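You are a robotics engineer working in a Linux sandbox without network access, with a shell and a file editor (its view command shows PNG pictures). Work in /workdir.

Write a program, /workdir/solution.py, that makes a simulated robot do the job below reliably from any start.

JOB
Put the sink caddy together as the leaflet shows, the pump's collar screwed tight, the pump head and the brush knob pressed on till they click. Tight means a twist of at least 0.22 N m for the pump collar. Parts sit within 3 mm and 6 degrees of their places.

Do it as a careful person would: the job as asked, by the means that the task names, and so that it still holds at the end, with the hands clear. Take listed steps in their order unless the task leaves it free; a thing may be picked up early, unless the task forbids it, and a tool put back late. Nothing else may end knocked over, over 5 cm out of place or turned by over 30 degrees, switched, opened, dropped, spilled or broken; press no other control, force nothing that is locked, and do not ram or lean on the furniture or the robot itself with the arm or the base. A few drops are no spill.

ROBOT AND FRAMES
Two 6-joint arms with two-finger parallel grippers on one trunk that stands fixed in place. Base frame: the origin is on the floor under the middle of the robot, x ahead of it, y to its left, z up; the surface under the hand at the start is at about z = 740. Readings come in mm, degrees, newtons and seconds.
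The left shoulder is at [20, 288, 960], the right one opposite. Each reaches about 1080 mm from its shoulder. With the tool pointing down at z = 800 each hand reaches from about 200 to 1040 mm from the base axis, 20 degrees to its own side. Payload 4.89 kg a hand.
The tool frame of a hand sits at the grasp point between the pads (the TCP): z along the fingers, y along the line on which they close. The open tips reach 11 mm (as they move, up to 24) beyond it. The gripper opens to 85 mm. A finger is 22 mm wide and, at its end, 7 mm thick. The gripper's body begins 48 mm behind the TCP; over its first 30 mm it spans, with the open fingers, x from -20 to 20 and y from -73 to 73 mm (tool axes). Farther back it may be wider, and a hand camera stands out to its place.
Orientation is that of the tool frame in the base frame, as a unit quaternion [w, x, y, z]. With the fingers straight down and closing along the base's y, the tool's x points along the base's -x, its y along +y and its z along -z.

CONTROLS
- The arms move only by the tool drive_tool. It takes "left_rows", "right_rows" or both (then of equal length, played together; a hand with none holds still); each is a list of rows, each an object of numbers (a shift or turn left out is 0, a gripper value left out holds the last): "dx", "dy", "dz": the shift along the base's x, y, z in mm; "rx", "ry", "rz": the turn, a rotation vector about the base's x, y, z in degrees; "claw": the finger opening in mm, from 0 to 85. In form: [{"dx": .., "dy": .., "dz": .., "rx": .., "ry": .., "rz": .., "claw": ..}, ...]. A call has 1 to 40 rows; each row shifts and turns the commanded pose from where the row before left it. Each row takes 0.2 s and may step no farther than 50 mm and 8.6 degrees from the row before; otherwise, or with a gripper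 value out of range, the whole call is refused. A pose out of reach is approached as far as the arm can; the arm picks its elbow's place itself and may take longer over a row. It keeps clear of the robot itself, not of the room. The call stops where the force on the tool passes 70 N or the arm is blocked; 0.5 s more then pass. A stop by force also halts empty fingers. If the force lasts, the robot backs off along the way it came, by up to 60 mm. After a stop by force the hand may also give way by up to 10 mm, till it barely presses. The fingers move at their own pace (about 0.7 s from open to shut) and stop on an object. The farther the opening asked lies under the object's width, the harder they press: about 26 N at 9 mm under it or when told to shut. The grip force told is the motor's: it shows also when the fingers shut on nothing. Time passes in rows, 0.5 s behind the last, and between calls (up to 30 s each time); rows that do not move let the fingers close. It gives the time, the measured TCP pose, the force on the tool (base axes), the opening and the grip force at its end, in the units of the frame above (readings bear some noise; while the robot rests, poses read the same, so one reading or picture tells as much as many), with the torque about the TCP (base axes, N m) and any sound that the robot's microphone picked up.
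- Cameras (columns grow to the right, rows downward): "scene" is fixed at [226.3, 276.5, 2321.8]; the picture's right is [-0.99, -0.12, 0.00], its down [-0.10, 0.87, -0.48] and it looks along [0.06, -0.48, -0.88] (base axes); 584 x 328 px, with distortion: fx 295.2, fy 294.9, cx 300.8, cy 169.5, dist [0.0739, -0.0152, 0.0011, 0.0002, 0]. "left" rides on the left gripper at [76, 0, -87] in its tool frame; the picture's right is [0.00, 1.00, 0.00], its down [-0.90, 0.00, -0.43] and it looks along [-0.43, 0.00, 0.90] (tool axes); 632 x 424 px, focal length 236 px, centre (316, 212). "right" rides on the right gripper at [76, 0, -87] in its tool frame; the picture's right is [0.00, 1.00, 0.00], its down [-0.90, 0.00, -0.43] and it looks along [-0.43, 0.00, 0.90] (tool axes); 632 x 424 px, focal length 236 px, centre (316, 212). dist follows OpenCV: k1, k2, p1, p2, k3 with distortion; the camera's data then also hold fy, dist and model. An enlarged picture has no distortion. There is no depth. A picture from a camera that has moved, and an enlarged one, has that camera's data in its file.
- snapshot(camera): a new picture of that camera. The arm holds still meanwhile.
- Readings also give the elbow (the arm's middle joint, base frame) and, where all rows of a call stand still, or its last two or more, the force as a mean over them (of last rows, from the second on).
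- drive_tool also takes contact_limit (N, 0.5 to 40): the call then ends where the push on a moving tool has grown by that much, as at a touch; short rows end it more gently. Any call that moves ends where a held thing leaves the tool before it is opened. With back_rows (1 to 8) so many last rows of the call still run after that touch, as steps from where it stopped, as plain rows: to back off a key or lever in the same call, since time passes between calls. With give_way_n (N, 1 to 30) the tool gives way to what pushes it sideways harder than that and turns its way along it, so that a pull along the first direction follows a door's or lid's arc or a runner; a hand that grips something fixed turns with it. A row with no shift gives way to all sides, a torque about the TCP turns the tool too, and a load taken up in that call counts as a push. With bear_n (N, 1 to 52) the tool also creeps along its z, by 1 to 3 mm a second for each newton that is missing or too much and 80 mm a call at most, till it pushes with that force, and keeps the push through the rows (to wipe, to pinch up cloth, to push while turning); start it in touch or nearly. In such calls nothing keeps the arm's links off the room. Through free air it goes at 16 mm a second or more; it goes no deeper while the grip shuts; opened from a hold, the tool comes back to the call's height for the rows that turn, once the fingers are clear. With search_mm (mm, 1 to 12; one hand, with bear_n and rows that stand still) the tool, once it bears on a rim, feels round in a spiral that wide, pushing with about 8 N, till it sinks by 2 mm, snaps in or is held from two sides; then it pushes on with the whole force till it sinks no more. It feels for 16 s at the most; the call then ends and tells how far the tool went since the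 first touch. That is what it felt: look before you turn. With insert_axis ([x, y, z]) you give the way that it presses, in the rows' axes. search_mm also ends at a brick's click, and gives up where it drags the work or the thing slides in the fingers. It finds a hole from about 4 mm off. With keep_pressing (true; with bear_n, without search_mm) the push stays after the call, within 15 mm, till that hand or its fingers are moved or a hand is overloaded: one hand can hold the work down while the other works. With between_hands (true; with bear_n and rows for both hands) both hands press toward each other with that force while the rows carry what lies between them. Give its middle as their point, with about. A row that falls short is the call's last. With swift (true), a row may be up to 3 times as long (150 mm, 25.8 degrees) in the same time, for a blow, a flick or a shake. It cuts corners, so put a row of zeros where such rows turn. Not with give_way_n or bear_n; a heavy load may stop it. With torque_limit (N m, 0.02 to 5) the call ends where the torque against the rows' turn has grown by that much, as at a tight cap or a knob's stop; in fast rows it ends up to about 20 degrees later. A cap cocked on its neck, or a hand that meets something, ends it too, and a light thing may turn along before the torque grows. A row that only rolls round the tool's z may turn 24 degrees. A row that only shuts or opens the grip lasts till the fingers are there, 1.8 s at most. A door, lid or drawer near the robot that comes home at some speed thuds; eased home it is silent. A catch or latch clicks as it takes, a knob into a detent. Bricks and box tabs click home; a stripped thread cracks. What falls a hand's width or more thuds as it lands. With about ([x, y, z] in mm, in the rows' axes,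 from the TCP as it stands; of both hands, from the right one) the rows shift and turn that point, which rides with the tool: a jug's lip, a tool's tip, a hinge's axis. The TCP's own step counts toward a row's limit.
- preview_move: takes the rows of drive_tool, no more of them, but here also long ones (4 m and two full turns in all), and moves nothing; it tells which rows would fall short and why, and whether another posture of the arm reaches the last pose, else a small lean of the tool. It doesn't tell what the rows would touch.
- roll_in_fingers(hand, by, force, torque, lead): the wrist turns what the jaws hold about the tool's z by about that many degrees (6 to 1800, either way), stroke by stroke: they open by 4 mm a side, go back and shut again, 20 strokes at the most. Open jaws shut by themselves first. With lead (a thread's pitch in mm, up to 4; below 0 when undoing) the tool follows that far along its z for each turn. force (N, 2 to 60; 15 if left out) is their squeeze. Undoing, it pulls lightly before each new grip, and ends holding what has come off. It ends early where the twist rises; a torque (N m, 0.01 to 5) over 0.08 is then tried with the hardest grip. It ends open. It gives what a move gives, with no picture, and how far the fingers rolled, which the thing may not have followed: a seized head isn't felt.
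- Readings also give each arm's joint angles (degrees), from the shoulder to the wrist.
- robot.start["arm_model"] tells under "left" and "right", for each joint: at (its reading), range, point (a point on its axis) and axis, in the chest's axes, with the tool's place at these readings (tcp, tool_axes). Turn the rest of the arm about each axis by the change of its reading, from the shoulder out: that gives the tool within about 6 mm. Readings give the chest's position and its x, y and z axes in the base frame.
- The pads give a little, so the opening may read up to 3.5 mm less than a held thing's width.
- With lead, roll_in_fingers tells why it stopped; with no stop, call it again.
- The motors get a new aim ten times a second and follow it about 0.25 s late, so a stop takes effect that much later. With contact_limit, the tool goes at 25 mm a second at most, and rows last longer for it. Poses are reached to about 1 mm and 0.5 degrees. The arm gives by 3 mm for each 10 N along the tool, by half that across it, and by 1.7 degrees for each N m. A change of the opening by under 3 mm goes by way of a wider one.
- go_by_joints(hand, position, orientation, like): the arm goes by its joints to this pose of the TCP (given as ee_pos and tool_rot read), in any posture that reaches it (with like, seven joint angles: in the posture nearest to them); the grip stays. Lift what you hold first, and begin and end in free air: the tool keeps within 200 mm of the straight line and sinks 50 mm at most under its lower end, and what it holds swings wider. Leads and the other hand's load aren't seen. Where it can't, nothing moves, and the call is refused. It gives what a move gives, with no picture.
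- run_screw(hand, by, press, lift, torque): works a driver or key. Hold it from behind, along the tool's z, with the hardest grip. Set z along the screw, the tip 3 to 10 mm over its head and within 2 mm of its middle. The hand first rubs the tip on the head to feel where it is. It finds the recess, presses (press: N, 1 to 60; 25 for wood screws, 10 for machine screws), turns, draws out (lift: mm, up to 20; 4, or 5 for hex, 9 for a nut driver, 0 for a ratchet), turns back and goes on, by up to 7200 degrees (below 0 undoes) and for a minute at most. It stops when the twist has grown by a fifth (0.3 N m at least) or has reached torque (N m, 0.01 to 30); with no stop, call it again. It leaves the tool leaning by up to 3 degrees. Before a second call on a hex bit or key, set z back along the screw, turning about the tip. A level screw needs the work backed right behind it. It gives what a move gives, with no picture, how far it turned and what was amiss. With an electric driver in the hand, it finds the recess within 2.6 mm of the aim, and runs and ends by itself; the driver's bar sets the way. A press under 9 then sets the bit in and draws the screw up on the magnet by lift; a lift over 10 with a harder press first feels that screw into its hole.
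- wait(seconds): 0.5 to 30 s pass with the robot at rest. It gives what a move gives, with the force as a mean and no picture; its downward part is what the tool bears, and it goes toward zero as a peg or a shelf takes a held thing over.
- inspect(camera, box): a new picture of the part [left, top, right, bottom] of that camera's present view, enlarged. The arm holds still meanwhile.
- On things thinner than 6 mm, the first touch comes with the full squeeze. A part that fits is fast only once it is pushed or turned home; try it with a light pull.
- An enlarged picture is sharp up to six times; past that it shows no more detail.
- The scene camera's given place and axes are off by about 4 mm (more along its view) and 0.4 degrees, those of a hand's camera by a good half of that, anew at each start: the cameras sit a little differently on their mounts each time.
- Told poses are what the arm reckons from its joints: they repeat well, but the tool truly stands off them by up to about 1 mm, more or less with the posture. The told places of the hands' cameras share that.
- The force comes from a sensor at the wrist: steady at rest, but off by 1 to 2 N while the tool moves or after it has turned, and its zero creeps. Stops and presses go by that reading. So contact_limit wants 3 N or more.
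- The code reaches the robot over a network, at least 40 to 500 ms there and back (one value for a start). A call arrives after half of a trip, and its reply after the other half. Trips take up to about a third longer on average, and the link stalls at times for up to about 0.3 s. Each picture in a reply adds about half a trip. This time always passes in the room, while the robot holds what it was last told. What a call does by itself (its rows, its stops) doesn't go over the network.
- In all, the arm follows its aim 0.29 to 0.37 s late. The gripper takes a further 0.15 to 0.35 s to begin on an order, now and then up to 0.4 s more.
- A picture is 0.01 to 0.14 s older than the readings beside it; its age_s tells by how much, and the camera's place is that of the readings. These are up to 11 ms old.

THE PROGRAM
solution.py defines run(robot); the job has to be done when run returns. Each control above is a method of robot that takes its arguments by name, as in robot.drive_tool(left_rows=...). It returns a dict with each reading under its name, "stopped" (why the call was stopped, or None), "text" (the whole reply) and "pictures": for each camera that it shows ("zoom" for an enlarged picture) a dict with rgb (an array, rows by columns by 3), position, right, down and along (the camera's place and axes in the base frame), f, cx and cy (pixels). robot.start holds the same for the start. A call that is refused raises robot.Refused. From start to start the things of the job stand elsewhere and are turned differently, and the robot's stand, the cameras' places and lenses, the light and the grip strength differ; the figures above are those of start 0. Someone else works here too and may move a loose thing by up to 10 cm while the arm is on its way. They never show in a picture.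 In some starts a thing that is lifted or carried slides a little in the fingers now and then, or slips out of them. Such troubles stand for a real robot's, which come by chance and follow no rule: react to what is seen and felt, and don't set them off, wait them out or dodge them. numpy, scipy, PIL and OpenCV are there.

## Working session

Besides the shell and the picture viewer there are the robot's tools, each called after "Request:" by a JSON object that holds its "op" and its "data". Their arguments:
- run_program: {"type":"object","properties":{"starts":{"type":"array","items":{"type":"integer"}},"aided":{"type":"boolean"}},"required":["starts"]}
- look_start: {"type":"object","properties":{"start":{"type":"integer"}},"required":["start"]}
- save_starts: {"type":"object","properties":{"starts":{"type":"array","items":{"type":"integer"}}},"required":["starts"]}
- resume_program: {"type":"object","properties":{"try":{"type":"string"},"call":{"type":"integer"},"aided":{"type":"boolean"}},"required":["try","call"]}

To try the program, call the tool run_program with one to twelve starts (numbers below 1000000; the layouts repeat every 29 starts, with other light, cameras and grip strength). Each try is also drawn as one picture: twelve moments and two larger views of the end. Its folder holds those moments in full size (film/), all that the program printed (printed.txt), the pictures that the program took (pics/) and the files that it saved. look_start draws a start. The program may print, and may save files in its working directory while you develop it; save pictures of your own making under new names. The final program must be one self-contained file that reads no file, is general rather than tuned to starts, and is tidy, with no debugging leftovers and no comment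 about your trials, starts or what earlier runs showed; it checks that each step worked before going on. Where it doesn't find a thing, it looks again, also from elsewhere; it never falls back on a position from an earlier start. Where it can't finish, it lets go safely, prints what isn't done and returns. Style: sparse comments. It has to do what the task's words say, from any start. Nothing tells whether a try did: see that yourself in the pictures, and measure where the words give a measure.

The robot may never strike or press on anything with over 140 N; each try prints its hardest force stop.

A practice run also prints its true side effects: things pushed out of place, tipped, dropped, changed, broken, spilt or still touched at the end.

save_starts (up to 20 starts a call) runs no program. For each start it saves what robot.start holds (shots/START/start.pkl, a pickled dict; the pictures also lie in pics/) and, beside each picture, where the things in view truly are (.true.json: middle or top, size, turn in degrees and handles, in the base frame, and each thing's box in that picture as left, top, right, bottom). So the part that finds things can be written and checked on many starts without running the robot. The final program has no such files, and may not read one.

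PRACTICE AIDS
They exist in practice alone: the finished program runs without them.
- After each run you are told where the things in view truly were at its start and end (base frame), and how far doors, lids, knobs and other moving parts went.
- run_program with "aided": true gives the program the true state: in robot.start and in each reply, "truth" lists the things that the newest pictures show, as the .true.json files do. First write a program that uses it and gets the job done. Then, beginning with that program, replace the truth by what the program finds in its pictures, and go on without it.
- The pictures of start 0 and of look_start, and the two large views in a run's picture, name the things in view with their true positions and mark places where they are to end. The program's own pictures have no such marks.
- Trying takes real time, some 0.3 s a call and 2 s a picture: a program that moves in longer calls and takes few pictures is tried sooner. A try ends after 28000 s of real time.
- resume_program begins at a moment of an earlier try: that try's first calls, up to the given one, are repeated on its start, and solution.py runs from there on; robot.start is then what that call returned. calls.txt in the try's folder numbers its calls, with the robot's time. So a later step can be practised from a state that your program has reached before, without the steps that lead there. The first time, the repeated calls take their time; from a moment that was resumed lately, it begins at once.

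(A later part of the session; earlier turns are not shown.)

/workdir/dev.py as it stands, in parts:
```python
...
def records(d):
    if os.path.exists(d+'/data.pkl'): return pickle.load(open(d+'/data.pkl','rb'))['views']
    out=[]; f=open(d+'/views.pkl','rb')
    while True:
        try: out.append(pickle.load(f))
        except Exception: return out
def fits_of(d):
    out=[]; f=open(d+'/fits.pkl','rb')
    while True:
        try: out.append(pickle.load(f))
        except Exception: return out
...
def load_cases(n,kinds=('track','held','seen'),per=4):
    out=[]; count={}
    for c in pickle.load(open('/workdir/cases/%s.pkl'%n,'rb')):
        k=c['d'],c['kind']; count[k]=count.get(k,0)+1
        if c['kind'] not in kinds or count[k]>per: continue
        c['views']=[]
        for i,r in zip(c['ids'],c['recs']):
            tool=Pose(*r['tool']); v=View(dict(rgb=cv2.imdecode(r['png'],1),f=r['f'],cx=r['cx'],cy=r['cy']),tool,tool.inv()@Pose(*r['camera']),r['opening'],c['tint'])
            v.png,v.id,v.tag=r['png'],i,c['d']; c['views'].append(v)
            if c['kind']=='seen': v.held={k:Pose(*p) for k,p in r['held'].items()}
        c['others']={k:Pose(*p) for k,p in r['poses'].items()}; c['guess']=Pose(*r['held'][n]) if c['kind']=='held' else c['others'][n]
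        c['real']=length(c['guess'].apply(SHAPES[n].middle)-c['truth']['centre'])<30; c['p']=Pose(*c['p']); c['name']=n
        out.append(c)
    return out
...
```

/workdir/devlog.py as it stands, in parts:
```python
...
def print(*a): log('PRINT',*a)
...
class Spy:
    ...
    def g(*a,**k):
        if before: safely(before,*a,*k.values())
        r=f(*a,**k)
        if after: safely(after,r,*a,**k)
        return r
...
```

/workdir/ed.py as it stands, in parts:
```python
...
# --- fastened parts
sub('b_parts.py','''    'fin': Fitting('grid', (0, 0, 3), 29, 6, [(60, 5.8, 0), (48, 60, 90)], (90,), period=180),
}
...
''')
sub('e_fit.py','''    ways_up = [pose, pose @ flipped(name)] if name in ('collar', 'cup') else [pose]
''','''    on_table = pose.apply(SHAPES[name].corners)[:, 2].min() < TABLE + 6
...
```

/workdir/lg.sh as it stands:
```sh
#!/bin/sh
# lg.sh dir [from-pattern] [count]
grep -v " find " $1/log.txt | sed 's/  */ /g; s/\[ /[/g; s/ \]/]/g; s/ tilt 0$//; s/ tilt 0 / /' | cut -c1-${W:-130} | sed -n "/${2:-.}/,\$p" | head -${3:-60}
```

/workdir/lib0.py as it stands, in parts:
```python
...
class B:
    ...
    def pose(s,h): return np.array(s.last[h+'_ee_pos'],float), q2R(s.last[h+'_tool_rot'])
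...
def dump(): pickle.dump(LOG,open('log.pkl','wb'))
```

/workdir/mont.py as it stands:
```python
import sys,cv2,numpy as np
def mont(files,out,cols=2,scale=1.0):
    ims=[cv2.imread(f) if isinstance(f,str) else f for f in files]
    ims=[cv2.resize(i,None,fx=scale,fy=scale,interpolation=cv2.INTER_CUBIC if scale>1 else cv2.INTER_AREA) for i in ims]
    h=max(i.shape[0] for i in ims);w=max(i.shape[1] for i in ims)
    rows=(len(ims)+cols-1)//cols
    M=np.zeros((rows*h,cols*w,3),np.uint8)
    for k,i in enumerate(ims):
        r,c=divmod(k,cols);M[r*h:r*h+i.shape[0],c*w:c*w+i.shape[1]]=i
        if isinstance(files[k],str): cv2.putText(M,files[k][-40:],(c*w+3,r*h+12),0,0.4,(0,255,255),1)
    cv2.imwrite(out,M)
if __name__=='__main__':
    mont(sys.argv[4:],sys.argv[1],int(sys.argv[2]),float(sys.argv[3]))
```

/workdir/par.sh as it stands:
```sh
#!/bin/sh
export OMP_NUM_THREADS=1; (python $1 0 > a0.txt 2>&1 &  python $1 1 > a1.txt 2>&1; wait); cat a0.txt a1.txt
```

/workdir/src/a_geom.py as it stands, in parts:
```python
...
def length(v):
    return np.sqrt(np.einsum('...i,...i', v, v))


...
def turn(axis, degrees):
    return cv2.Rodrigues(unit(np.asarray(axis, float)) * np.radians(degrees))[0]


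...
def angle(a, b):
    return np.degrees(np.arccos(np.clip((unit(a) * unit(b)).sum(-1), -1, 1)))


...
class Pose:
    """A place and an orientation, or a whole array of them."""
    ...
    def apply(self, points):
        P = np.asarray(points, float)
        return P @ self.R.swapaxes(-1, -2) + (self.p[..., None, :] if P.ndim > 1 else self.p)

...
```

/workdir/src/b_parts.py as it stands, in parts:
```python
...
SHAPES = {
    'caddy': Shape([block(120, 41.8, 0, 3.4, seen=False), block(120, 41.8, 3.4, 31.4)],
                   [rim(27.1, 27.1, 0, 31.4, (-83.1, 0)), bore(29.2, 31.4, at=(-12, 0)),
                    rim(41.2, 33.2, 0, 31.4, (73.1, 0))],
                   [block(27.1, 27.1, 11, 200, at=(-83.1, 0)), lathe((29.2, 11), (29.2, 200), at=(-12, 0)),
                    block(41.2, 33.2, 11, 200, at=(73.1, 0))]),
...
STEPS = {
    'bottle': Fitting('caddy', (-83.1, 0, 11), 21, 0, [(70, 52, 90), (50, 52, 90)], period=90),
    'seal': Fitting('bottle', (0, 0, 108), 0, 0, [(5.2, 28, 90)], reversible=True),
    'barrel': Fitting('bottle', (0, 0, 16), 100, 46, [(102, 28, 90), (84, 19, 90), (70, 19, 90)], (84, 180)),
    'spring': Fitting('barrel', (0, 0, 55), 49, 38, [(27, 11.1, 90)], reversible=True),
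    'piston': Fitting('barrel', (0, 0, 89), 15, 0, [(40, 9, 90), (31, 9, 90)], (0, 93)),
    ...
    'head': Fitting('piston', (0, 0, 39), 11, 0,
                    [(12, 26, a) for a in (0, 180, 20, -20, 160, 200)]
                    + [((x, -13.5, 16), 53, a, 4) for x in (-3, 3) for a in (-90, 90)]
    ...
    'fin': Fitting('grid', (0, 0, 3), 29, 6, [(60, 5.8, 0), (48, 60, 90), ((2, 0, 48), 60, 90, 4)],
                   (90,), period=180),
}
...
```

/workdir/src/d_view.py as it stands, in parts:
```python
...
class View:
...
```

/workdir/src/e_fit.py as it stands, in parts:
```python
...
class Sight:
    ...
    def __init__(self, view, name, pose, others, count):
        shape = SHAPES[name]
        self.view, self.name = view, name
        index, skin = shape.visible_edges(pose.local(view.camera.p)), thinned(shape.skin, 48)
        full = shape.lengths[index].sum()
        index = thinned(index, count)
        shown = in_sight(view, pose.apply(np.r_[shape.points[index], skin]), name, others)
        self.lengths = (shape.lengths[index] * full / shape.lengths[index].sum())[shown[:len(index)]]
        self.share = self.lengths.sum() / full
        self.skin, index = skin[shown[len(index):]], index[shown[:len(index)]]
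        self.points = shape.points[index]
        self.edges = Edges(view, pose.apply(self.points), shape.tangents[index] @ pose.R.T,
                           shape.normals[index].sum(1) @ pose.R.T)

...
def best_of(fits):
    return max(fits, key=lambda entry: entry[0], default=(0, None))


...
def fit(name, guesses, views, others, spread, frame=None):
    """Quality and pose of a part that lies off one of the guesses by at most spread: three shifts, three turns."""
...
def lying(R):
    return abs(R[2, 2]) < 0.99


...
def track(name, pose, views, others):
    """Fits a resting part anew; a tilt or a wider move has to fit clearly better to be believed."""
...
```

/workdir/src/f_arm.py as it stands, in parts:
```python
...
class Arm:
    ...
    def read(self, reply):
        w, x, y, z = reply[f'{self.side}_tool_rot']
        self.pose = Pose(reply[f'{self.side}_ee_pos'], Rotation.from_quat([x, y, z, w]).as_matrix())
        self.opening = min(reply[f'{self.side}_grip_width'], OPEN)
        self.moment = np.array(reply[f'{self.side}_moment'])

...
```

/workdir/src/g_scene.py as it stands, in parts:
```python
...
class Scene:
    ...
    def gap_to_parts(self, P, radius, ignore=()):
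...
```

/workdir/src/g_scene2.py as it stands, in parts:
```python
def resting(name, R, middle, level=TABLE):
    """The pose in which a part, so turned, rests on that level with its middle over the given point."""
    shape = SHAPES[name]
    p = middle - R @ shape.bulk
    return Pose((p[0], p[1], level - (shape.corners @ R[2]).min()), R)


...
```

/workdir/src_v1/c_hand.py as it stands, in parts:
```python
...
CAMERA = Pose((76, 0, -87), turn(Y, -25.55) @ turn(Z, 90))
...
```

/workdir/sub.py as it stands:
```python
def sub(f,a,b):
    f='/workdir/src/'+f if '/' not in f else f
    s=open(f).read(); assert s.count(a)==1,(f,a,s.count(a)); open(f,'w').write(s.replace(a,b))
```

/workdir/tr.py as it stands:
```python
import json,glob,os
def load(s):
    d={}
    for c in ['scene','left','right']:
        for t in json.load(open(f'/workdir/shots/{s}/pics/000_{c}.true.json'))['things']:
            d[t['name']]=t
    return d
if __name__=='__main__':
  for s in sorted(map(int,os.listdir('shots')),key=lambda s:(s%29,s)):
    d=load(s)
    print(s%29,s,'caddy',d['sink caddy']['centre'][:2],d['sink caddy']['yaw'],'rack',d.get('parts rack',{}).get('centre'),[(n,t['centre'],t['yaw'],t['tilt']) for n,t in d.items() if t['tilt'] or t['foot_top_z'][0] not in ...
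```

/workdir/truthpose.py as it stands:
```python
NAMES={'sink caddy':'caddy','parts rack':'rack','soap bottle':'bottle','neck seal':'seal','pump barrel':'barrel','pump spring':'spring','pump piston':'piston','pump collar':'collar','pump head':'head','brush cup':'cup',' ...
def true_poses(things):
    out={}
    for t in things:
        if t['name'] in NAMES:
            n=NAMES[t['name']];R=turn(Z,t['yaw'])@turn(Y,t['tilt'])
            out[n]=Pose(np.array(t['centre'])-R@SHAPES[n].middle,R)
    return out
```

View /workdir/o.png

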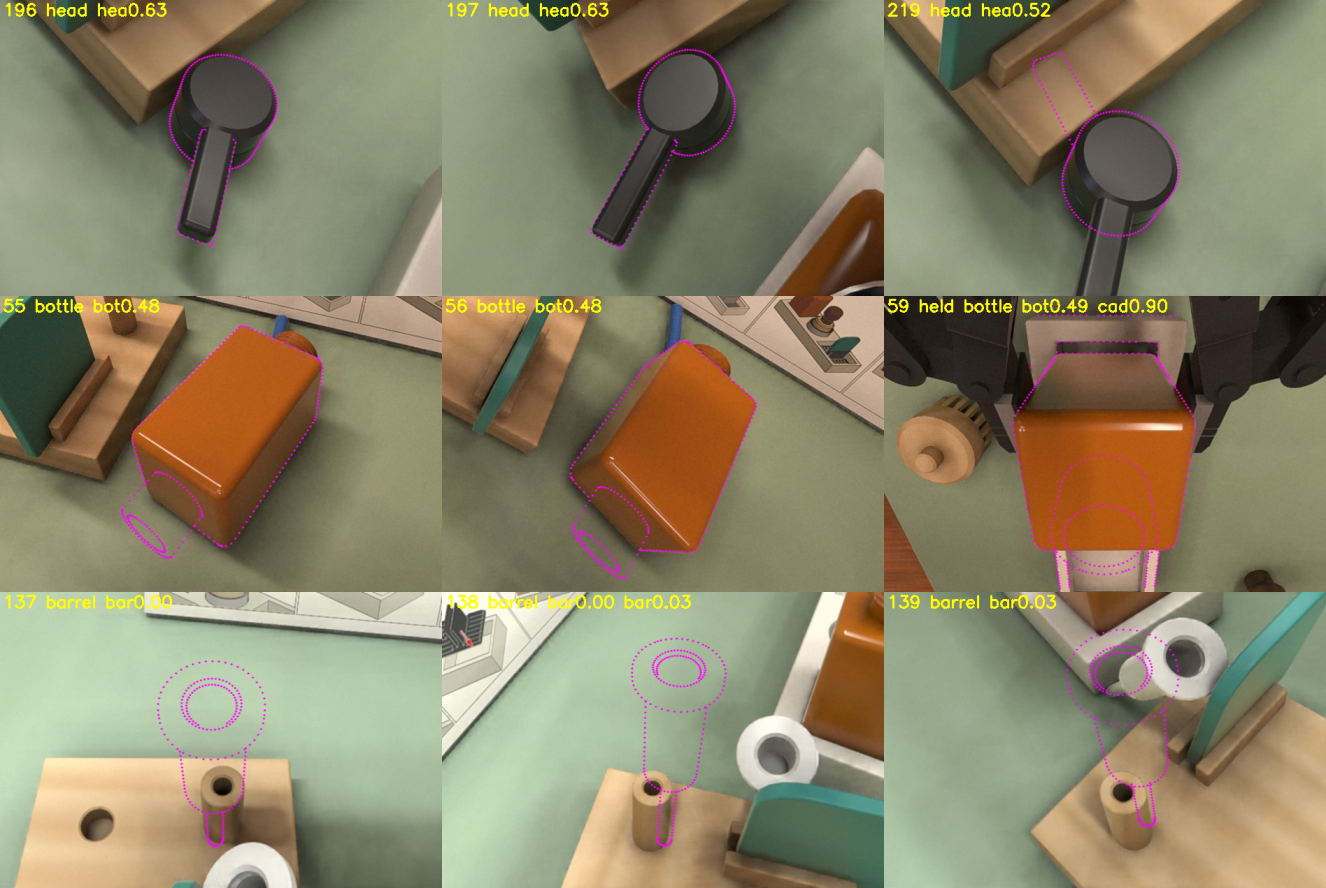

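```bash
cd /workdir && ./lg.sh runs/040_start295 "STAGED knob" 140 | grep -vE "survey|feel 8.5" | cut -c1-120 | head -42; ./lg.sh runs/040_start293 "STAGED piston" 90 | grep -E "piston|collar|tighten|turn" | cut -c1-125 | head -42
```

```text
689/1814 STAGED knob [812.7 -130.2 105.8] t0 y-55 0.0
689/1814 PRINT knob: staged
727/1887 track knob v252,254,261,255 q0.03 [821.3 -116.3 58.1] t0 y-26 err [33.3 70.7 63.1] tilt 78
727/1887 == knob
733/1913 track brush v269,270 q0.72 [816.8 -119.1 15.4] t0 y-60 err [-0.2 0.9 0.6]
737/1921 track knob v271,272 q0.46 [796.2 -164.7 19.7] t88 y-113 err [-0.2 0.8 2.5] tilt 78
737/1921 pick knob right tilt 43 w36 open58 cost 1.6
740/1928 seen knob v273 q0.36 [-0.1 -1.1 -0.]
746/1941 held knob v274 q0.84 d [0.2 0.4 0.6] r [0.1 0.1 0.1] err [0.6 1.5 2.3] tilt 78
748/1948 held knob v275 q0.91 d [-0. 0. 0.] r [0. 0. 0.] err [1.1 -1.1 0.2] tilt 11
748/1948 seen brush v275 q0.91 [0.4 -0. -0.]
750/1953 feel 4 True left [0.1 -0.5 13.7] F [-0.1 -0.2 0.9] foot 74.7
752/1954 held knob v276 q0.92 d [-0. -0. 0.] r [-0. 0. -0.] err [1.2 -1.4 0.5] tilt 11
771/1986 held knob v277 q0.92 d [0. 0.1 0.] r [0. 0. 0.] err [1.4 -0.7 0.6] tilt 11
792/2020 held knob v278 q0.88 d [0. 0. 0.1] r [0. -0. 0.] err [1.5 -1.2 0.6] tilt 11
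811/2052 held knob v279 q0.88 d [-0. 0. 0.] r [0. -0. 0.] err [0.7 -1.6 0.] tilt 11
819/2066 PRINT knob: the knob does not go in
822/2075 held knob v280 q0.80 d [-0.1 -0. -0.] r [-0. 0. -0.] err [0.6 0.6 2.8] tilt 78
825/2081 feel 4 False left [0.6 -0.7 0.9] F [-0.2 0. 3.4] foot 19.1
868/2163 == knob
874/2185 track brush v305,306 q0.75 [816.4 -114.6 15.3] t0 y-60 err [0.4 0.4 0.5]
878/2192 track knob v307,308 q0.48 [796.6 -165.5 19.2] t89 y45 err [-0.4 0.9 2.5] tilt 78
878/2192 pick knob right tilt 44 w36 open58 cost 1.7
881/2199 seen knob v309 q0.51 [0.2 0.4 -0.]
887/2213 held knob v310 q0.85 d [-0.7 0.5 0.2] r [-0.3 0.6 0.7] err [0.1 1.6 2.5] tilt 78
889/2220 held knob v311 q0.92 d [0. 0. 0.] r [0. 0. 0.] err [1. -1.5 0.1] tilt 11
889/2220 seen brush v311 q0.95 [0.3 -0.1 0.]
891/2224 feel 4 True left [0.1 -0.4 13.5] F [-0.1 0.2 0.6] foot 74.5
893/2226 held knob v312 q0.93 d [-0. 0. 0.] r [-0. 0. -0.] err [1.6 -1.1 -0.5] tilt 11
910/2254 held knob v313 q0.92 d [0. 0. 0.] r [0. -0. -0.] err [0.8 -1.6 -0.5] tilt 11
927/2283 held knob v314 q0.89 d [0. 0. 0.] r [0. 0. 0.] err [0.9 -1.5 -0.] tilt 11
946/2314 held knob v315 q0.90 d [0. -0. 0.] r [-0. -0. -0.] err [1.8 -1.1 0.2] tilt 11
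952/2325 PRINT knob: the knob does not go in
955/2334 held knob v316 q0.72 d [-0.1 0. 0.] r [0. -0. 0.] err [-0.1 1.4 2.1] tilt 79
957/2338 feel 4 True left [0.3 -0.2 1.9] F [0.4 0.7 0.6] foot 19.8
997/2414 == knob
1003/2435 track brush v338,339 q0.64 [817.7 -114.3 15.4] t0 y-60 err [-0.3 0.7 0.6]
1007/2444 track knob v340,341 q0.62 [798.1 -167.6 13.7] t78 y66 err [-0. -0.1 1.6] tilt 78
1007/2444 pick knob right tilt 33 w36 open58 cost 1.0
1010/2452 seen knob v342 q0.63 [-0.1 -0.8 -0.]
1016/2465 held knob v343 q0.84 d [-0.3 -0. 1.6] r [0.9 0.6 -0.7] err [0.8 0.4 0.8] tilt 78
1018/2472 held knob v344 q0.93 d [0. 0. 0.] r [0. -0. 0.] err [0.7 1.2 -0.] tilt 1
410/964 STAGED piston [765.8 6.6 100.2] t0 y-25 0.0
410/964 PRINT piston: staged
451/1032 track piston v183,171 q0.01 [732.7 -52.5 112.1] t0 y-86 err [-77.3 -90.5 131.1] tilt 93
451/1032 == piston
455/1063 track piston v191,192 q0.84 [784.9 33. 7.1] t93 y-167 err [-0.4 -1.5 -0.2] tilt 93
455/1063 pick piston right tilt 12 w9 open31 cost 2.3
458/1081 seen piston v193 q0.77 [0.2 -0. -0.]
464/1095 held piston v194 q0.74 d [-1. 0.1 0.7] r [0. -1.1 0.] err [1.5 -0.7 -1.1] tilt 93
466/1099 held piston v195 q0.81 d [-0. -0.1 0.] r [0. -0. -0.] err [0.6 -0.4 -1.4] tilt 94
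472/1111 == piston
476/1130 track piston v196,197 q0.82 [663.9 64.9 6.9] t93 y-138 err [-0.4 -1.5 -0.3] tilt 93
476/1130 pick piston right tilt 3 w9 open31 cost 2.2
479/1147 seen piston v198 q0.82 [-0. 0.1 -0.]
483/1157 PRINT piston: the fingers missed the piston
524/1225 == piston
532/1250 track piston v225,226 q0.75 [664.6 65.9 7.5] t94 y-137 err [0.3 -0.6 -0.] tilt 93
532/1250 pick piston left tilt 49 w9 open31 cost 4.7
535/1257 seen piston v227 q0.76 [0.1 0.5 -0.]
540/1267 held piston v228 q0.77 d [-1.8 -0.3 2.] r [0.4 1. -0.4] err [-0.2 0.1 -2.5] tilt 92
542/1274 held piston v229 q0.76 d [-0.1 -0. -0.] r [0. -0. -0.] err [3.3 -1.3 0.] tilt 3
552/1293 track piston v230,231 q0.78 [734.8 -51.7 116.3] t0 y-30 err [0.8 0.3 0.3]
552/1293 check piston OK [0.4 0.1 0.3]
552/1293 == collar
560/1313 track collar v234,235 q0.75 [672. 199.3 1.2] t0 y0 err [0. 0.3 1.7]
560/1313 pick collar left w36 open58 cost 0.0
563/1320 seen collar v236 q0.68 [-0.2 -0.4 -0.]
568/1331 held collar v237 q0.69 d [-0.4 -0. 0.] r [0. 0. 0.] err [0.2 0.3 0.9]
570/1336 STAGED collar [697.6 93.7 85.7] t0 y-27 0.0
570/1336 PRINT collar: staged
611/1401 track collar v240,253,259 q0.09 [731.5 -58.9 113.4] t0 y-86 err [16.5 -188.9 108.9] tilt 90
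611/1401 == collar
621/1457 track collar v264,265 q0.64 [700.7 129.7 19.1] t90 y177 err [0.2 0.3 -0.] tilt 90
621/1457 pick collar left tilt 30 w36 open58 cost 0.8
624/1463 seen collar v266 q0.65 [0.2 0.1 -0.]
630/1475 held collar v267 q0.75 d [-0.3 0.2 -0.2] r [-0. 0. 0.] err [0.7 0.4 0.6] tilt 90
632/1481 held collar v268 q0.66 d [-0.4 0. -0.1] r [-0. -0. 0.] err [1. -0.2 1.5] tilt 3
635/1496 turn 11 True F [-4.6 -1.7 1.1] M 0.21 z 875.7
660/1536 tighten False 71 68 69 63 64 63 60 55 59 57 56 52 44 48 44 45 30 38 31 28 31 27 29
665/1545 turn 21 True F [-4.6 -1.2 -0.5] M 0.30 z 875.7
682/1569 tighten False 31 29 30 30 32 34 44 44 52 49 47 48 51 55 64 60 59
686/1578 turn 11 True F [-3. -0.1 1.] M 0.26 z 874.1
711/1618 tighten False 77 71 73 66 68 62 64 64 56 56 51 44 46 49 45 43 37 33 35 31 25 26 26
```

```bash
cd /workdir && awk '/^632\//{f=1} f' runs/040_start293/log.txt | grep -v " find " | sed 's/  */ /g' | cut -c1-135 | head -36; grep -h tighten runs/039*/log.txt | cut -c1-100 | head -12
```

```text
632/1481 held collar v268 q0.66 d [-0.4 0. -0.1] r [-0. -0. 0.] err [ 1. -0.2 1.5] tilt 3
632/1481 seen barrel v268 q0.90 [ 0.6 -0.3 0. ]
634/1492 feel 4 True left [ 0.5 -0.3 2.5] F [ 0.7 0.1 -0.1] foot 115.0
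635/1496 turn 11 True F [-4.6 -1.7 1.1] M 0.21 z 875.7
660/1536 tighten False 71 68 69 63 64 63 60 55 59 57 56 52 44 48 44 45 30 38 31 28 31 27 29
665/1545 turn 21 True F [-4.6 -1.2 -0.5] M 0.30 z 875.7
682/1569 tighten False 31 29 30 30 32 34 44 44 52 49 47 48 51 55 64 60 59
686/1578 turn 11 True F [-3. -0.1 1. ] M 0.26 z 874.1
711/1618 tighten False 77 71 73 66 68 62 64 64 56 56 51 44 46 49 45 43 37 33 35 31 25 26 26
715/1626 turn 21 True F [-5.1 -2.5 0.8] M 0.42 z 873.8
738/1658 tighten False 36 37 34 34 38 50 49 48 50 53 46 53 56 59 58 59 68 68 68 68 71 66 64
749/1684 turn 24 True F [-4.3 -2.2 0.2] M 0.35 z 872.0
770/1714 tighten False 35 33 37 36 38 46 45 46 49 57 52 54 54 59 60 61 65 62 72 67 71
774/1724 turn 11 True F [-3.6 -1.7 0.6] M 0.27 z 871.4
799/1764 tighten False 75 73 73 70 66 70 65 57 52 58 54 54 50 48 48 42 40 37 36 30 31 30 32
803/1771 turn 21 True F [-3.9 -1.3 0.5] M 0.22 z 871.3
825/1802 tighten False 19 20 21 20 20 22 32 29 32 35 37 32 39 44 45 41 48 47 49 53 48 45
837/1836 turn 35 True F [-1.7 -0.5 0.2] M 0.10 z 868.6
861/1870 tighten False 12 14 10 11 14 10 16 18 18 20 29 23 31 25 27 27 28 35 47 46 40 40 35 38
866/1877 turn 35 True F [-0.5 -0.6 0.9] M 0.07 z 869.5
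890/1912 tighten False -5 -3 -1 3 12 6 10 11 14 15 17 22 19 23 24 24 25 20 25 27 25 33 25 24
894/1922 turn 35 True F [-1. 0.1 -0.7] M 0.13 z 868.5
918/1956 tighten False 12 11 12 10 16 16 21 22 28 19 18 17 25 26 26 21 20 20 20 27 23 25 19 21
929/1995 turn 35 True F [-1.7 -0.5 -0.5] M 0.08 z 867.7
950/2024 tighten False 7 8 12 14 15 17 11 15 21 19 19 23 29 32 33 34 41 41 47 40 38
955/2031 turn 35 True F [-0.1 -0.3 -0.2] M 0.01 z 867.5
965/2045 tighten True 0 2 4 6 16 21 22 36 2 3
973/2061 track collar v269,270 q0.61 [735.8 -52.5 105.9] t0 y0 err [0.8 0.5 1.4] tilt 0
973/2061 check collar OK [0.2 0. 0.9]
973/2061 == head
977/2068 track piston v271,272 q0.89 [735.7 -52.9 116.9] t0 y-30 err [0.7 0.1 0.9] tilt 0
981/2078 track head v273,274 q0.77 [771.4 272.8 0.6] t0 y0 err [0.4 0.3 0.6] tilt 0 dyaw 0
981/2078 pick head left tilt 0 w26 open48 cost 0.5
984/2087 seen head v275 q0.73 [-0.1 0.2 -0. ]
989/2098 held head v276 q0.67 d [-0.2 -0.1 0. ] r [-0. -0. -0.1] err [-0. 0.5 0.1] tilt 0 dyaw -1
991/2104 STAGED head [752.7 104.4 101.9] t0 y-44 0.0
315/799   tighten False -1 1 0 0 4 3 3 3 4 4 2 1 3 2 4 2 2 2 1 2 3 2 -2 -2
342/884   tighten True -1 0 -1 -1 10 10 16 20 22 26 35 -1 -1
271/612   tighten True 0 1 -1 1 12 16 15 20 21 22 25 32 35 1 1
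365/941   tighten True 1 0 0 0 11 13 17 20 24 25 26 23 23 22 21 16 25 31 33 2 3
257/667   tighten False 1 1 1 1 4 5 4 4 5 5 6 5 7 8 7 7 6 6 8 9 8 8 5 5
286/716   tighten False 1 2 2 2 4 5 4 5 5 6 6 7 7 8 8 7 7 6 7 7 8 8 5 4
314/769   tighten False 4 4 3 3 8 6 6 6 8 8 7 8 7 10 8 9 10 10 8 9 11 10 7 6
342/832   tighten True 3 2 2 2 9 11 11 15 16 22 24 31 33 40 2 2
268/647   tighten True -1 -1 0 0 11 12 16 21 26 33 -2 -4
281/705   tighten True 1 0 0 1 6 10 14 14 22 28 32 35 1 1
370/892   tighten True 1 0 0 0 11 12 16 19 23 27 34 0 1
279/681   tighten True 0 0 0 0 4 8 10 20 18 19 23 27 34 -1 -1
```

```bash
cd /workdir && cat cases.py | cut -c1-250; ls cases; nproc; free -g | head -2
```

```text
# collects recorded fits with truth into cases/<name>.pkl
from dev import *
from collections import defaultdict
os.makedirs('cases',exist_ok=True); C=defaultdict(list)
for d in sorted(sum((glob.glob('runs/%s*'%a) for a in sys.argv[1:]),[])):
    R=records(d); tint={}
    for side in('left','right'):
        t=[View(dict(rgb=cv2.imdecode(r['png'],1),f=1,cx=1,cy=1),Pose(),CAMERA,85).table_tint for r in [r for r in R if r['side']==side and r['tag']=='survey'][1:6]]
        tint[side]=np.median([x for x in t if x is not None],0)
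    for kind,n,ids,q,p in fits_of(d):
        r=R[ids[-1]]
        if r['tag']=='survey' or n not in r['fresh'] or (kind=='held')!=(n in r['held']) or (kind!='held' and n not in r['poses']): continue
        C[n].append(dict(d=d[5:8]+'_'+d.split('start')[1],kind=kind,ids=ids,q=q,p=p,tint=tint[r['side']],recs=[{k:v for k,v in R[i].items() if k!='truth'} for i in ids],truth=r['truth'][n]))
for n,c in C.items(): pickle.dump(c,open('cases/%s.pkl'%n,'wb')); print(n,len(c),end='; ')
barrel.pkl
bottle.pkl
brush.pkl
caddy.pkl
collar.pkl
cup.pkl
fin.pkl
grid.pkl
head.pkl
knob.pkl
piston.pkl
seal.pkl
spring.pkl
2
               total        used        free      shared  buff/cache   available
Mem:               3           0           2           0           1           3
```

```bash
cd /workdir && cat > odd.py <<'E'
# collects close-up fits of tumbled parts into cases/odd.pkl, and of mirages into cases/mirage.pkl
from dev import *
C=[];M=[]
for d in sorted(sum((glob.glob('runs/%s*'%a) for a in sys.argv[1:]),[])):
    if not os.path.exists(d+'/views.pkl'): continue
    R=records(d); tint={}
    for side in('left','right'):
        t=[View(dict(rgb=cv2.imdecode(r['png'],1),f=1,cx=1,cy=1),Pose(),CAMERA,85).table_tint for r in [r for r in R if r['side']==side and r['tag']=='survey'][1:6]]
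        tint[side]=np.median([x for x in t if x is not None],0)
    for kind,n,ids,q,p in fits_of(d):
        r=R[ids[-1]]
        if kind!='track' or r['tag']=='survey' or n not in r['poses'] or n not in r['truth'] or n not in STEPS: continue
        t=r['truth'][n]; g=Pose(*r['poses'][n]); off=length(g.apply(SHAPES[n].middle)-t['centre'])
        c=dict(n=n,d=d[5:8]+'_'+d.split('start')[1],kind=kind,ids=ids,q=q,p=p,tint=tint[r['side']],recs=[{k:v for k,v in R[i].items() if k!='truth'} for i in ids],truth=t)
        if off>45: M.append(c)
        elif n in r['fresh'] and (t['tilt']>8 or angle(g.axis,Z)>8): C.append(c)
pickle.dump(C,open('cases/odd.pkl','wb')); pickle.dump(M[::2],open('cases/mirage.pkl','wb')); print(len(C),len(M))
E
python - <<'E'
s=open('dev.py').read()
s=s.replace("        k=c['d'],c['kind']; count","        n=c.get('n',n); k=c['d'],c['kind']; count")
open('dev.py','w').write(s)
E
export OMP_NUM_THREADS=1; python odd.py 033 034 035 037 039 040; cat > t41.py <<'E'
from dev import *
def show(c,q,p):
    n,t=c['name'],c['truth']; e=length(p.apply(SHAPES[n].middle)-t['centre']); a=angle(p.axis,Z); dt=min(abs(a-t['tilt']),abs(180-a-t['tilt']) if STEPS[n].reversible else 999)
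    return e<3.2 and dt<5,'q%.2f e%.1f t%.0f'%(q,e,a)
if __name__=='__main__':
  C=load_cases(os.environ.get('C','odd'),per=99); good=0; C=[c for c in C if c['name'] in os.environ.get('ONLY',c['name'])][int(sys.argv[1])::2]; T=time.time(); qs=[]
  for c in C:
    ok0,s0=show(c,c['q'],c['p']); q,p=eval(os.environ.get('F','track'))(c['name'],c['guess'],c['views'],c['others']); ok,s=show(c,q,p); good+=ok
    if ok: qs.append('%s%.0f'%(c['name'][:3],100*q))
    if not ok or not ok0: print(c['d'],c['name'],c['ids'],'true',c['truth']['tilt'],'| was',s0,'| now',s,'OK' if ok else '')
  print(good,'of',len(C),'%.1f s each'%((time.time()-T)/len(C)),*sorted(qs))
E
./par.sh t41.py
```

```text
Traceback (most recent call last):
  File "/workdir/t41.py", line 6, in <module>
    C=load_cases(os.environ.get('C','odd'),per=99); good=0; C=[c for c in C if c['name'] in os.environ.get('ONLY',c['name'])][int(sys.argv[1])::2]; T=time.time(); qs=[]
  File "/workdir/dev.py", line 44, in load_cases
    for c in pickle.load(open('/workdir/cases/%s.pkl'%n,'rb')):
                         ~~~~^^^^^^^^^^^^^^^^^^^^^^^^^^^^^^^^
FileNotFoundError: [Errno 2] No such file or directory: '/workdir/cases/odd.pkl'
Traceback (most recent call last):
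  File "/workdir/t41.py", line 6, in <module>
    C=load_cases(os.environ.get('C','odd'),per=99); good=0; C=[c for c in C if c['name'] in os.environ.get('ONLY',c['name'])][int(sys.argv[1])::2]; T=time.time(); qs=[]
  File "/workdir/dev.py", line 44, in load_cases
    for c in pickle.load(open('/workdir/cases/%s.pkl'%n,'rb')):
                         ~~~~^^^^^^^^^^^^^^^^^^^^^^^^^^^^^^^^
FileNotFoundError: [Errno 2] No such file or directory: '/workdir/cases/odd.pkl'Traceback (most recent call last):
  File "/workdir/odd.py", line 11, in <module>
    r=R[ids[-1]]
        ~~~^^^^
IndexError: list index out of range
```

```bash
cd /workdir && sed -i 's/        r=R\[ids\[-1\]\]/        r=R[(ids or [0])[-1]]/' odd.py && export OMP_NUM_THREADS=1; python odd.py 033 034 035 037 039 040; ./par.sh t41.py
```

```text
138 124
034_183 head [112, 113] true 90 | was q0.28 e12.3 t0 | now q0.28 e12.2 t0 
034_183 head [139, 140] true 90 | was q0.30 e3.9 t90 | now q0.30 e4.5 t90 
034_183 head [166, 167] true 90 | was q0.24 e10.4 t180 | now q0.24 e10.4 t180 
034_183 head [193, 194] true 90 | was q0.27 e18.7 t100 | now q0.27 e18.7 t100 
034_183 head [220, 221] true 90 | was q0.23 e12.7 t180 | now q0.23 e12.7 t180 
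034_183 head [247, 248] true 90 | was q0.15 e19.9 t180 | now q0.15 e19.9 t180 
034_183 head [274, 275] true 90 | was q0.22 e20.4 t84 | now q0.22 e20.8 t84 
034_183 head [301, 302] true 90 | was q0.23 e22.7 t100 | now q0.23 e22.7 t100 
040_291 bottle [88, 89] true 90 | was q0.48 e20.1 t89 | now q0.48 e20.1 t89 
040_291 bottle [157, 158] true 90 | was q0.46 e20.5 t90 | now q0.46 e20.5 t90 
040_293 fin [469, 470] true 0 | was q0.20 e8.1 t31 | now q0.20 e8.1 t31 
040_293 fin [635, 636] true 0 | was q0.18 e10.5 t139 | now q0.18 e10.5 t139 
040_295 knob [271, 272] true 78 | was q0.46 e2.6 t88 | now q0.46 e2.6 t88 
040_295 fin [436, 437] true 0 | was q0.02 e40.2 t88 | now q0.02 e40.2 t88 
040_295 fin [513, 514] true 0 | was q0.25 e25.3 t122 | now q0.25 e25.3 t122 
040_295 fin [588, 589] true 0 | was q0.12 e37.9 t76 | now q0.12 e37.9 t76 
040_298 collar [126, 127] true 90 | was q0.53 e20.8 t91 | now q0.53 e20.8 t91 
040_298 collar [155, 156] true 90 | was q0.33 e14.3 t109 | now q0.33 e14.3 t109 
040_298 collar [209, 210] true 90 | was q0.46 e14.6 t70 | now q0.46 e14.6 t70 
040_298 collar [267, 268] true 90 | was q0.41 e10.8 t90 | now q0.41 e10.8 t90 
040_298 collar [318, 319] true 90 | was q0.46 e13.8 t98 | now q0.46 e13.8 t98 
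040_318 head [219, 220] true 0 | was q0.52 e24.8 t180 | now q0.52 e24.8 t180 
040_318 head [244, 245] true 0 | was q0.28 e1.4 t93 | now q0.28 e1.4 t93 
040_318 head [292, 293] true 0 | was q0.32 e0.8 t91 | now q0.32 e0.8 t91 
040_318 head [365, 366] true 0 | was q0.19 e12.9 t95 | now q0.19 e12.9 t95 
44 of 69 0.2 s each bar75 bar76 bar76 bar77 bar77 bar77 bar78 bar79 bar80 bar80 bar80 bar80 bar80 bar81 bar81 bar82 bar83 bar85 bar85 bot69 bot74 bot77 bot80 bru65 bru73 col64 cup62 hea59 hea71 hea79 kno58 kno62 pis73 pis79 pis80 pis82 pis83 sea76 sea78 sea84 spr38 spr39 spr41 spr43
034_183 head [111, 112] true 90 | was q0.27 e12.4 t0 | now q0.27 e12.3 t0 
034_183 head [138, 139] true 90 | was q0.27 e2.7 t94 | now q0.27 e4.2 t94 
034_183 head [165, 166] true 90 | was q0.23 e8.1 t180 | now q0.23 e6.9 t180 
034_183 head [192, 193] true 90 | was q0.22 e20.4 t90 | now q0.22 e20.4 t90 
034_183 head [219, 220] true 90 | was q0.25 e15.6 t180 | now q0.25 e15.6 t180 
034_183 head [246, 247] true 90 | was q0.15 e18.8 t180 | now q0.15 e18.8 t180 
034_183 head [273, 274] true 90 | was q0.25 e18.1 t76 | now q0.25 e18.8 t76 
034_183 head [300, 301] true 90 | was q0.26 e27.6 t97 | now q0.26 e27.6 t97 
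040_291 bottle [55, 56] true 90 | was q0.48 e20.4 t89 | now q0.48 e20.4 t89 
040_291 bottle [121, 122] true 90 | was q0.47 e20.4 t89 | now q0.47 e20.4 t89 
040_291 bottle [190, 191] true 90 | was q0.56 e19.8 t89 | now q0.56 e19.8 t89 
040_291 cup [487, 488] true 0 | was q0.62 e0.6 t180 | now q0.62 e0.6 t180 
040_293 fin [468, 469] true 0 | was q0.22 e15.6 t27 | now q0.22 e15.6 t27 
040_293 fin [634, 635] true 0 | was q0.20 e13.1 t138 | now q0.20 e13.1 t138 
040_295 knob [307, 308] true 78 | was q0.48 e2.7 t89 | now q0.48 e2.7 t89 
040_295 fin [435, 436] true 0 | was q0.19 e41.4 t93 | now q0.19 e41.4 t93 
040_295 fin [512, 513] true 0 | was q0.26 e26.2 t121 | now q0.26 e26.2 t121 
040_295 fin [587, 588] true 0 | was q0.18 e21.8 t50 | now q0.18 e21.8 t50 
040_298 collar [125, 126] true 90 | was q0.30 e6.9 t86 | now q0.30 e6.9 t86 
040_298 collar [154, 155] true 90 | was q0.29 e12.8 t101 | now q0.29 e12.8 t101 
040_298 collar [183, 184] true 90 | was q0.41 e8.2 t91 | now q0.41 e8.2 t91 
040_298 collar [238, 239] true 90 | was q0.44 e14.2 t60 | now q0.44 e14.2 t60 
040_298 collar [291, 292] true 90 | was q0.41 e12.9 t81 | now q0.41 e12.9 t81 
040_318 head [243, 244] true 0 | was q0.28 e1.8 t85 | now q0.28 e1.8 t85 
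040_318 head [291, 292] true 0 | was q0.32 e0.4 t88 | now q0.32 e0.4 t88 
040_318 head [316, 317] true 0 | was q0.37 e12.8 t180 | now q0.37 e12.8 t180 
040_318 head [366, 367] true 0 | was q0.16 e13.3 t87 | now q0.16 e13.3 t87 
42 of 69 0.1 s each bar75 bar75 bar76 bar76 bar76 bar79 bar79 bar80 bar81 bar81 bar82 bar82 bar82 bar83 bar84 bar84 bar84 bar84 barnan bot70 bot72 bot76 bot81 hea59 hea71 hea73 kno49 kno57 kno59 pis75 pis76 pis78 pis82 pis84 pis84 pis86 sea72 sea76 sea77 spr43 spr45 spr49
numpy/_core/fromnumeric.py:3860: RuntimeWarning: Mean of empty slice.
  return _methods._mean(a, axis=axis, dtype=dtype,
numpy/_core/_methods.py:144: RuntimeWarning: invalid value encountered in scalar divide
  ret = ret.dtype.type(ret / rcount)
```

```bash
cd /workdir && python - <<'E'
from sub import sub
sub('b_parts.py',"                   (90,), period=180),","                   (0, 90, (90, 90)), period=180),")
sub('b_parts.py',"[(12, 26, a) for a in (0, 180, 20, -20, 160, 200)]","[(12, 26, a + half) for a in (0, 20, -20, 40, -40, 55, -55) for half in (0, 180)]")
sub('e_fit.py',"        self.share = self.lengths.sum() / full\n","        self.share = self.lengths.sum() / max(full, 1)\n")
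E
cat > t42.py <<'E'
from t41 import *
import warnings; warnings.simplefilter('error')
def yaws(name,R,step):
    return range(0,360 if lying(R) else STEPS[name].period or 1,step)
def pen(name,pose,others):
    s=Scene(); s.poses=others; return np.quantile(s.gap_to_parts(pose.apply(SHAPES[name].skin),0,[name]),0.04)
def tumbled(name,pose,views,others):
    shape=SHAPES[name]; middle=pose.apply(shape.bulk); found=[track(name,pose,views,others)]
    if found[0][0]>0.72: return found[0]
    reach=float(os.environ.get('R',9))+shape.radius/4
    for R in STEPS[name].rests:
        ys=yaws(name,R,30)
        for part in np.array_split(ys,min(len(ys),int(os.environ.get('P',1)))):
            found.append(fit(name,[resting(name,turn(Z,y)@R,middle) for y in part],views,others,(reach,reach,1,0,2*lying(R),17*(len(ys)>1))))
    found=[(q*(pen(name,p,others)>-2),p) for q,p in found]
    return best_of(found)
exec(open('t41.py').read().split("if __name__=='__main__':")[1].replace('\n  ','\n').replace('if not ok or not ok0','if not ok'))
E
./par.sh t42.py 2>&1 | cut -c1-420
```

```text
Exception ignored in: <_io.FileIO name='t41.py' mode='rb' closefd=True>
Traceback (most recent call last):
  File "/workdir/t42.py", line 17, in <module>
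    exec(open('t41.py').read().split("if __name__=='__main__':")[1].replace('\n  ','\n').replace('if not ok or not ok0','if not ok'))
ResourceWarning: unclosed file <_io.TextIOWrapper name='t41.py' mode='r' encoding='UTF-8'>
Exception ignored in: <_io.FileIO name='/workdir/cases/odd.pkl' mode='rb' closefd=True>
Traceback (most recent call last):
  File "/workdir/dev.py", line 44, in load_cases
    for c in pickle.load(open('/workdir/cases/%s.pkl'%n,'rb')):
ResourceWarning: unclosed file <_io.BufferedReader name='/workdir/cases/odd.pkl'>
034_183 head [112, 113] true 90 | was q0.28 e12.3 t0 | now q0.28 e12.2 t0 
034_183 head [139, 140] true 90 | was q0.30 e3.9 t90 | now q0.30 e4.5 t90 
034_183 head [166, 167] true 90 | was q0.24 e10.4 t180 | now q0.24 e10.4 t180 
034_183 head [193, 194] true 90 | was q0.27 e18.7 t100 | now q0.27 e18.7 t100 
034_183 head [220, 221] true 90 | was q0.23 e12.7 t180 | now q0.23 e12.7 t180 
034_183 head [247, 248] true 90 | was q0.15 e19.9 t180 | now q0.15 e19.9 t180 
034_183 head [274, 275] true 90 | was q0.22 e20.4 t84 | now q0.22 e20.8 t84 
034_183 head [301, 302] true 90 | was q0.23 e22.7 t100 | now q0.23 e22.7 t100 
040_291 bottle [88, 89] true 90 | was q0.48 e20.1 t89 | now q0.48 e20.1 t89 
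040_291 bottle [157, 158] true 90 | was q0.46 e20.5 t90 | now q0.46 e20.5 t90 
040_293 fin [469, 470] true 0 | was q0.20 e8.1 t31 | now q0.20 e8.1 t31 
040_293 fin [635, 636] true 0 | was q0.18 e10.5 t139 | now q0.18 e10.5 t139 
040_295 knob [271, 272] true 78 | was q0.46 e2.6 t88 | now q0.46 e2.6 t88 
040_295 fin [436, 437] true 0 | was q0.02 e40.2 t88 | now q0.02 e40.2 t88 
040_295 fin [513, 514] true 0 | was q0.25 e25.3 t122 | now q0.25 e25.3 t122 
040_295 fin [588, 589] true 0 | was q0.12 e37.9 t76 | now q0.12 e37.9 t76 
040_298 collar [126, 127] true 90 | was q0.53 e20.8 t91 | now q0.53 e20.8 t91 
040_298 collar [155, 156] true 90 | was q0.33 e14.3 t109 | now q0.33 e14.3 t109 
040_298 collar [209, 210] true 90 | was q0.46 e14.6 t70 | now q0.46 e14.6 t70 
040_298 collar [267, 268] true 90 | was q0.41 e10.8 t90 | now q0.41 e10.8 t90 
040_298 collar [318, 319] true 90 | was q0.46 e13.8 t98 | now q0.46 e13.8 t98 
040_318 head [219, 220] true 0 | was q0.52 e24.8 t180 | now q0.52 e24.8 t180 
040_318 head [244, 245] true 0 | was q0.28 e1.4 t93 | now q0.28 e1.4 t93 
040_318 head [292, 293] true 0 | was q0.32 e0.8 t91 | now q0.32 e0.8 t91 
040_318 head [365, 366] true 0 | was q0.19 e12.9 t95 | now q0.19 e12.9 t95 
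44 of 69 0.2 s each bar75 bar76 bar76 bar77 bar77 bar77 bar78 bar79 bar80 bar80 bar80 bar80 bar80 bar81 bar81 bar82 bar83 bar85 bar85 bot69 bot74 bot77 bot80 bru65 bru73 col64 cup62 hea59 hea71 hea79 kno58 kno62 pis73 pis79 pis80 pis82 pis83 sea76 sea78 sea84 spr38 spr39 spr41 spr43
Exception ignored in: <_io.FileIO name='t41.py' mode='rb' closefd=True>
Traceback (most recent call last):
  File "/workdir/t42.py", line 17, in <module>
    exec(open('t41.py').read().split("if __name__=='__main__':")[1].replace('\n  ','\n').replace('if not ok or not ok0','if not ok'))
ResourceWarning: unclosed file <_io.TextIOWrapper name='t41.py' mode='r' encoding='UTF-8'>
Exception ignored in: <_io.FileIO name='/workdir/cases/odd.pkl' mode='rb' closefd=True>
Traceback (most recent call last):
  File "/workdir/dev.py", line 44, in load_cases
    for c in pickle.load(open('/workdir/cases/%s.pkl'%n,'rb')):
ResourceWarning: unclosed file <_io.BufferedReader name='/workdir/cases/odd.pkl'>
034_183 head [111, 112] true 90 | was q0.27 e12.4 t0 | now q0.27 e12.3 t0 
034_183 head [138, 139] true 90 | was q0.27 e2.7 t94 | now q0.27 e4.2 t94 
034_183 head [165, 166] true 90 | was q0.23 e8.1 t180 | now q0.23 e6.9 t180 
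034_183 head [192, 193] true 90 | was q0.22 e20.4 t90 | now q0.22 e20.4 t90 
034_183 head [219, 220] true 90 | was q0.25 e15.6 t180 | now q0.25 e15.6 t180 
034_183 head [246, 247] true 90 | was q0.15 e18.8 t180 | now q0.15 e18.8 t180 
034_183 head [273, 274] true 90 | was q0.25 e18.1 t76 | now q0.25 e18.8 t76 
034_183 head [300, 301] true 90 | was q0.26 e27.6 t97 | now q0.26 e27.6 t97 
040_291 bottle [55, 56] true 90 | was q0.48 e20.4 t89 | now q0.48 e20.4 t89 
040_291 bottle [121, 122] true 90 | was q0.47 e20.4 t89 | now q0.47 e20.4 t89 
040_291 bottle [190, 191] true 90 | was q0.56 e19.8 t89 | now q0.56 e19.8 t89 
040_291 cup [487, 488] true 0 | was q0.62 e0.6 t180 | now q0.62 e0.6 t180 
040_293 fin [468, 469] true 0 | was q0.22 e15.6 t27 | now q0.22 e15.6 t27 
040_293 fin [634, 635] true 0 | was q0.20 e13.1 t138 | now q0.20 e13.1 t138 
040_295 knob [307, 308] true 78 | was q0.48 e2.7 t89 | now q0.48 e2.7 t89 
040_295 fin [435, 436] true 0 | was q0.19 e41.4 t93 | now q0.19 e41.4 t93 
040_295 fin [512, 513] true 0 | was q0.26 e26.2 t121 | now q0.26 e26.2 t121 
040_295 fin [587, 588] true 0 | was q0.18 e21.8 t50 | now q0.18 e21.8 t50 
040_298 collar [125, 126] true 90 | was q0.30 e6.9 t86 | now q0.30 e6.9 t86 
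040_298 collar [154, 155] true 90 | was q0.29 e12.8 t101 | now q0.29 e12.8 t101 
040_298 collar [183, 184] true 90 | was q0.41 e8.2 t91 | now q0.41 e8.2 t91 
040_298 collar [238, 239] true 90 | was q0.44 e14.2 t60 | now q0.44 e14.2 t60 
040_298 collar [291, 292] true 90 | was q0.41 e12.9 t81 | now q0.41 e12.9 t81 
040_318 head [243, 244] true 0 | was q0.28 e1.8 t85 | now q0.28 e1.8 t85 
040_318 head [291, 292] true 0 | was q0.32 e0.4 t88 | now q0.32 e0.4 t88 
040_318 head [316, 317] true 0 | was q0.37 e12.8 t180 | now q0.37 e12.8 t180 
040_318 head [366, 367] true 0 | was q0.16 e13.3 t87 | now q0.16 e13.3 t87 
42 of 69 0.1 s each bar75 bar75 bar76 bar76 bar76 bar79 bar79 bar80 bar81 bar81 bar82 bar82 bar82 bar83 bar84 bar84 bar84 bar84 barnan bot70 bot72 bot76 bot81 hea59 hea71 hea73 kno49 kno57 kno59 pis75 pis76 pis78 pis82 pis84 pis84 pis86 sea72 sea76 sea77 spr43 spr45 spr49
```

```bash
cd /workdir && cat > t41.py <<'E'
from dev import *
def show(c,q,p):
    n,t=c['name'],c['truth']; e=length(p.apply(SHAPES[n].middle)-t['centre']); a=angle(p.axis,Z); dt=min(abs(a-t['tilt']),abs(180-a-t['tilt']) if STEPS[n].reversible else 999)
    return e<3.2 and dt<5,'q%.0f/e%.0f/t%.0f'%(100*q,e,a)
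def evaluate(f):
    C=load_cases(os.environ.get('C','odd'),per=99); good=0; C=[c for c in C if c['name'] in os.environ.get('ONLY',c['name']) and np.isfinite(c['tint']).all()][int(sys.argv[1])::2]; T=time.time(); qs={}; bad={}
    for c in C:
        q,p=f(c['name'],c['guess'],c['views'],c['others']); ok,s=show(c,q,p); good+=ok
        if ok: qs.setdefault(c['name'],[]).append(round(100*q))
        else: bad.setdefault(c['d']+' '+c['name'],[]).append('v%d:%s'%(c['ids'][0],s))
    for k,v in bad.items(): print(k,*v)
    print(good,'of',len(C),'%.1f s each'%((time.time()-T)/len(C)),*['%s %d-%d'%(k,min(v),max(v)) for k,v in qs.items()])
E
sed -i '/^import warnings/d; $d' t42.py; echo "evaluate(tumbled)" >> t42.py; ./par.sh t42.py 2>&1 | cut -c1-300; P=4 ./par.sh t42.py 2>&1 | cut -c1-300
```

```text
040_291 cup v487:q62/e1/t180
040_295 knob v307:q48/e3/t89
040_298 collar v125:q30/e7/t86 v154:q0/e13/t101 v183:q41/e8/t91 v238:q0/e14/t60 v291:q0/e13/t81
62 of 69 0.5 s each barrel 75-85 spring 38-49 head 45-73 piston 75-86 seal 72-77 knob 49-59 bottle 70-81 fin 66-81
040_295 knob v271:q46/e3/t88
040_298 collar v126:q0/e21/t91 v155:q0/e14/t109 v209:q0/e15/t70 v267:q41/e11/t90 v318:q34/e11/t89
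62 of 68 0.5 s each barrel 75-85 head 57-79 knob 57-62 brush 65-73 seal 76-84 bottle 69-80 piston 73-83 cup 62-62 collar 64-64 fin 75-81 spring 44-44
040_291 cup v487:q62/e1/t180
040_298 collar v125:q30/e7/t86 v154:q0/e13/t101 v183:q41/e8/t91 v238:q32/e9/t89 v291:q34/e10/t91
63 of 69 1.0 s each barrel 75-85 spring 39-50 head 45-73 piston 75-86 seal 72-77 knob 49-59 bottle 70-81 fin 66-81
040_295 knob v271:q46/e3/t88
040_298 collar v126:q0/e21/t91 v155:q0/e14/t109 v209:q0/e15/t70 v267:q41/e10/t89 v318:q34/e11/t89
62 of 68 1.0 s each barrel 75-85 head 57-79 knob 57-62 brush 65-73 seal 76-84 bottle 69-80 piston 73-83 cup 62-62 collar 64-64 fin 75-81 spring 44-44
```

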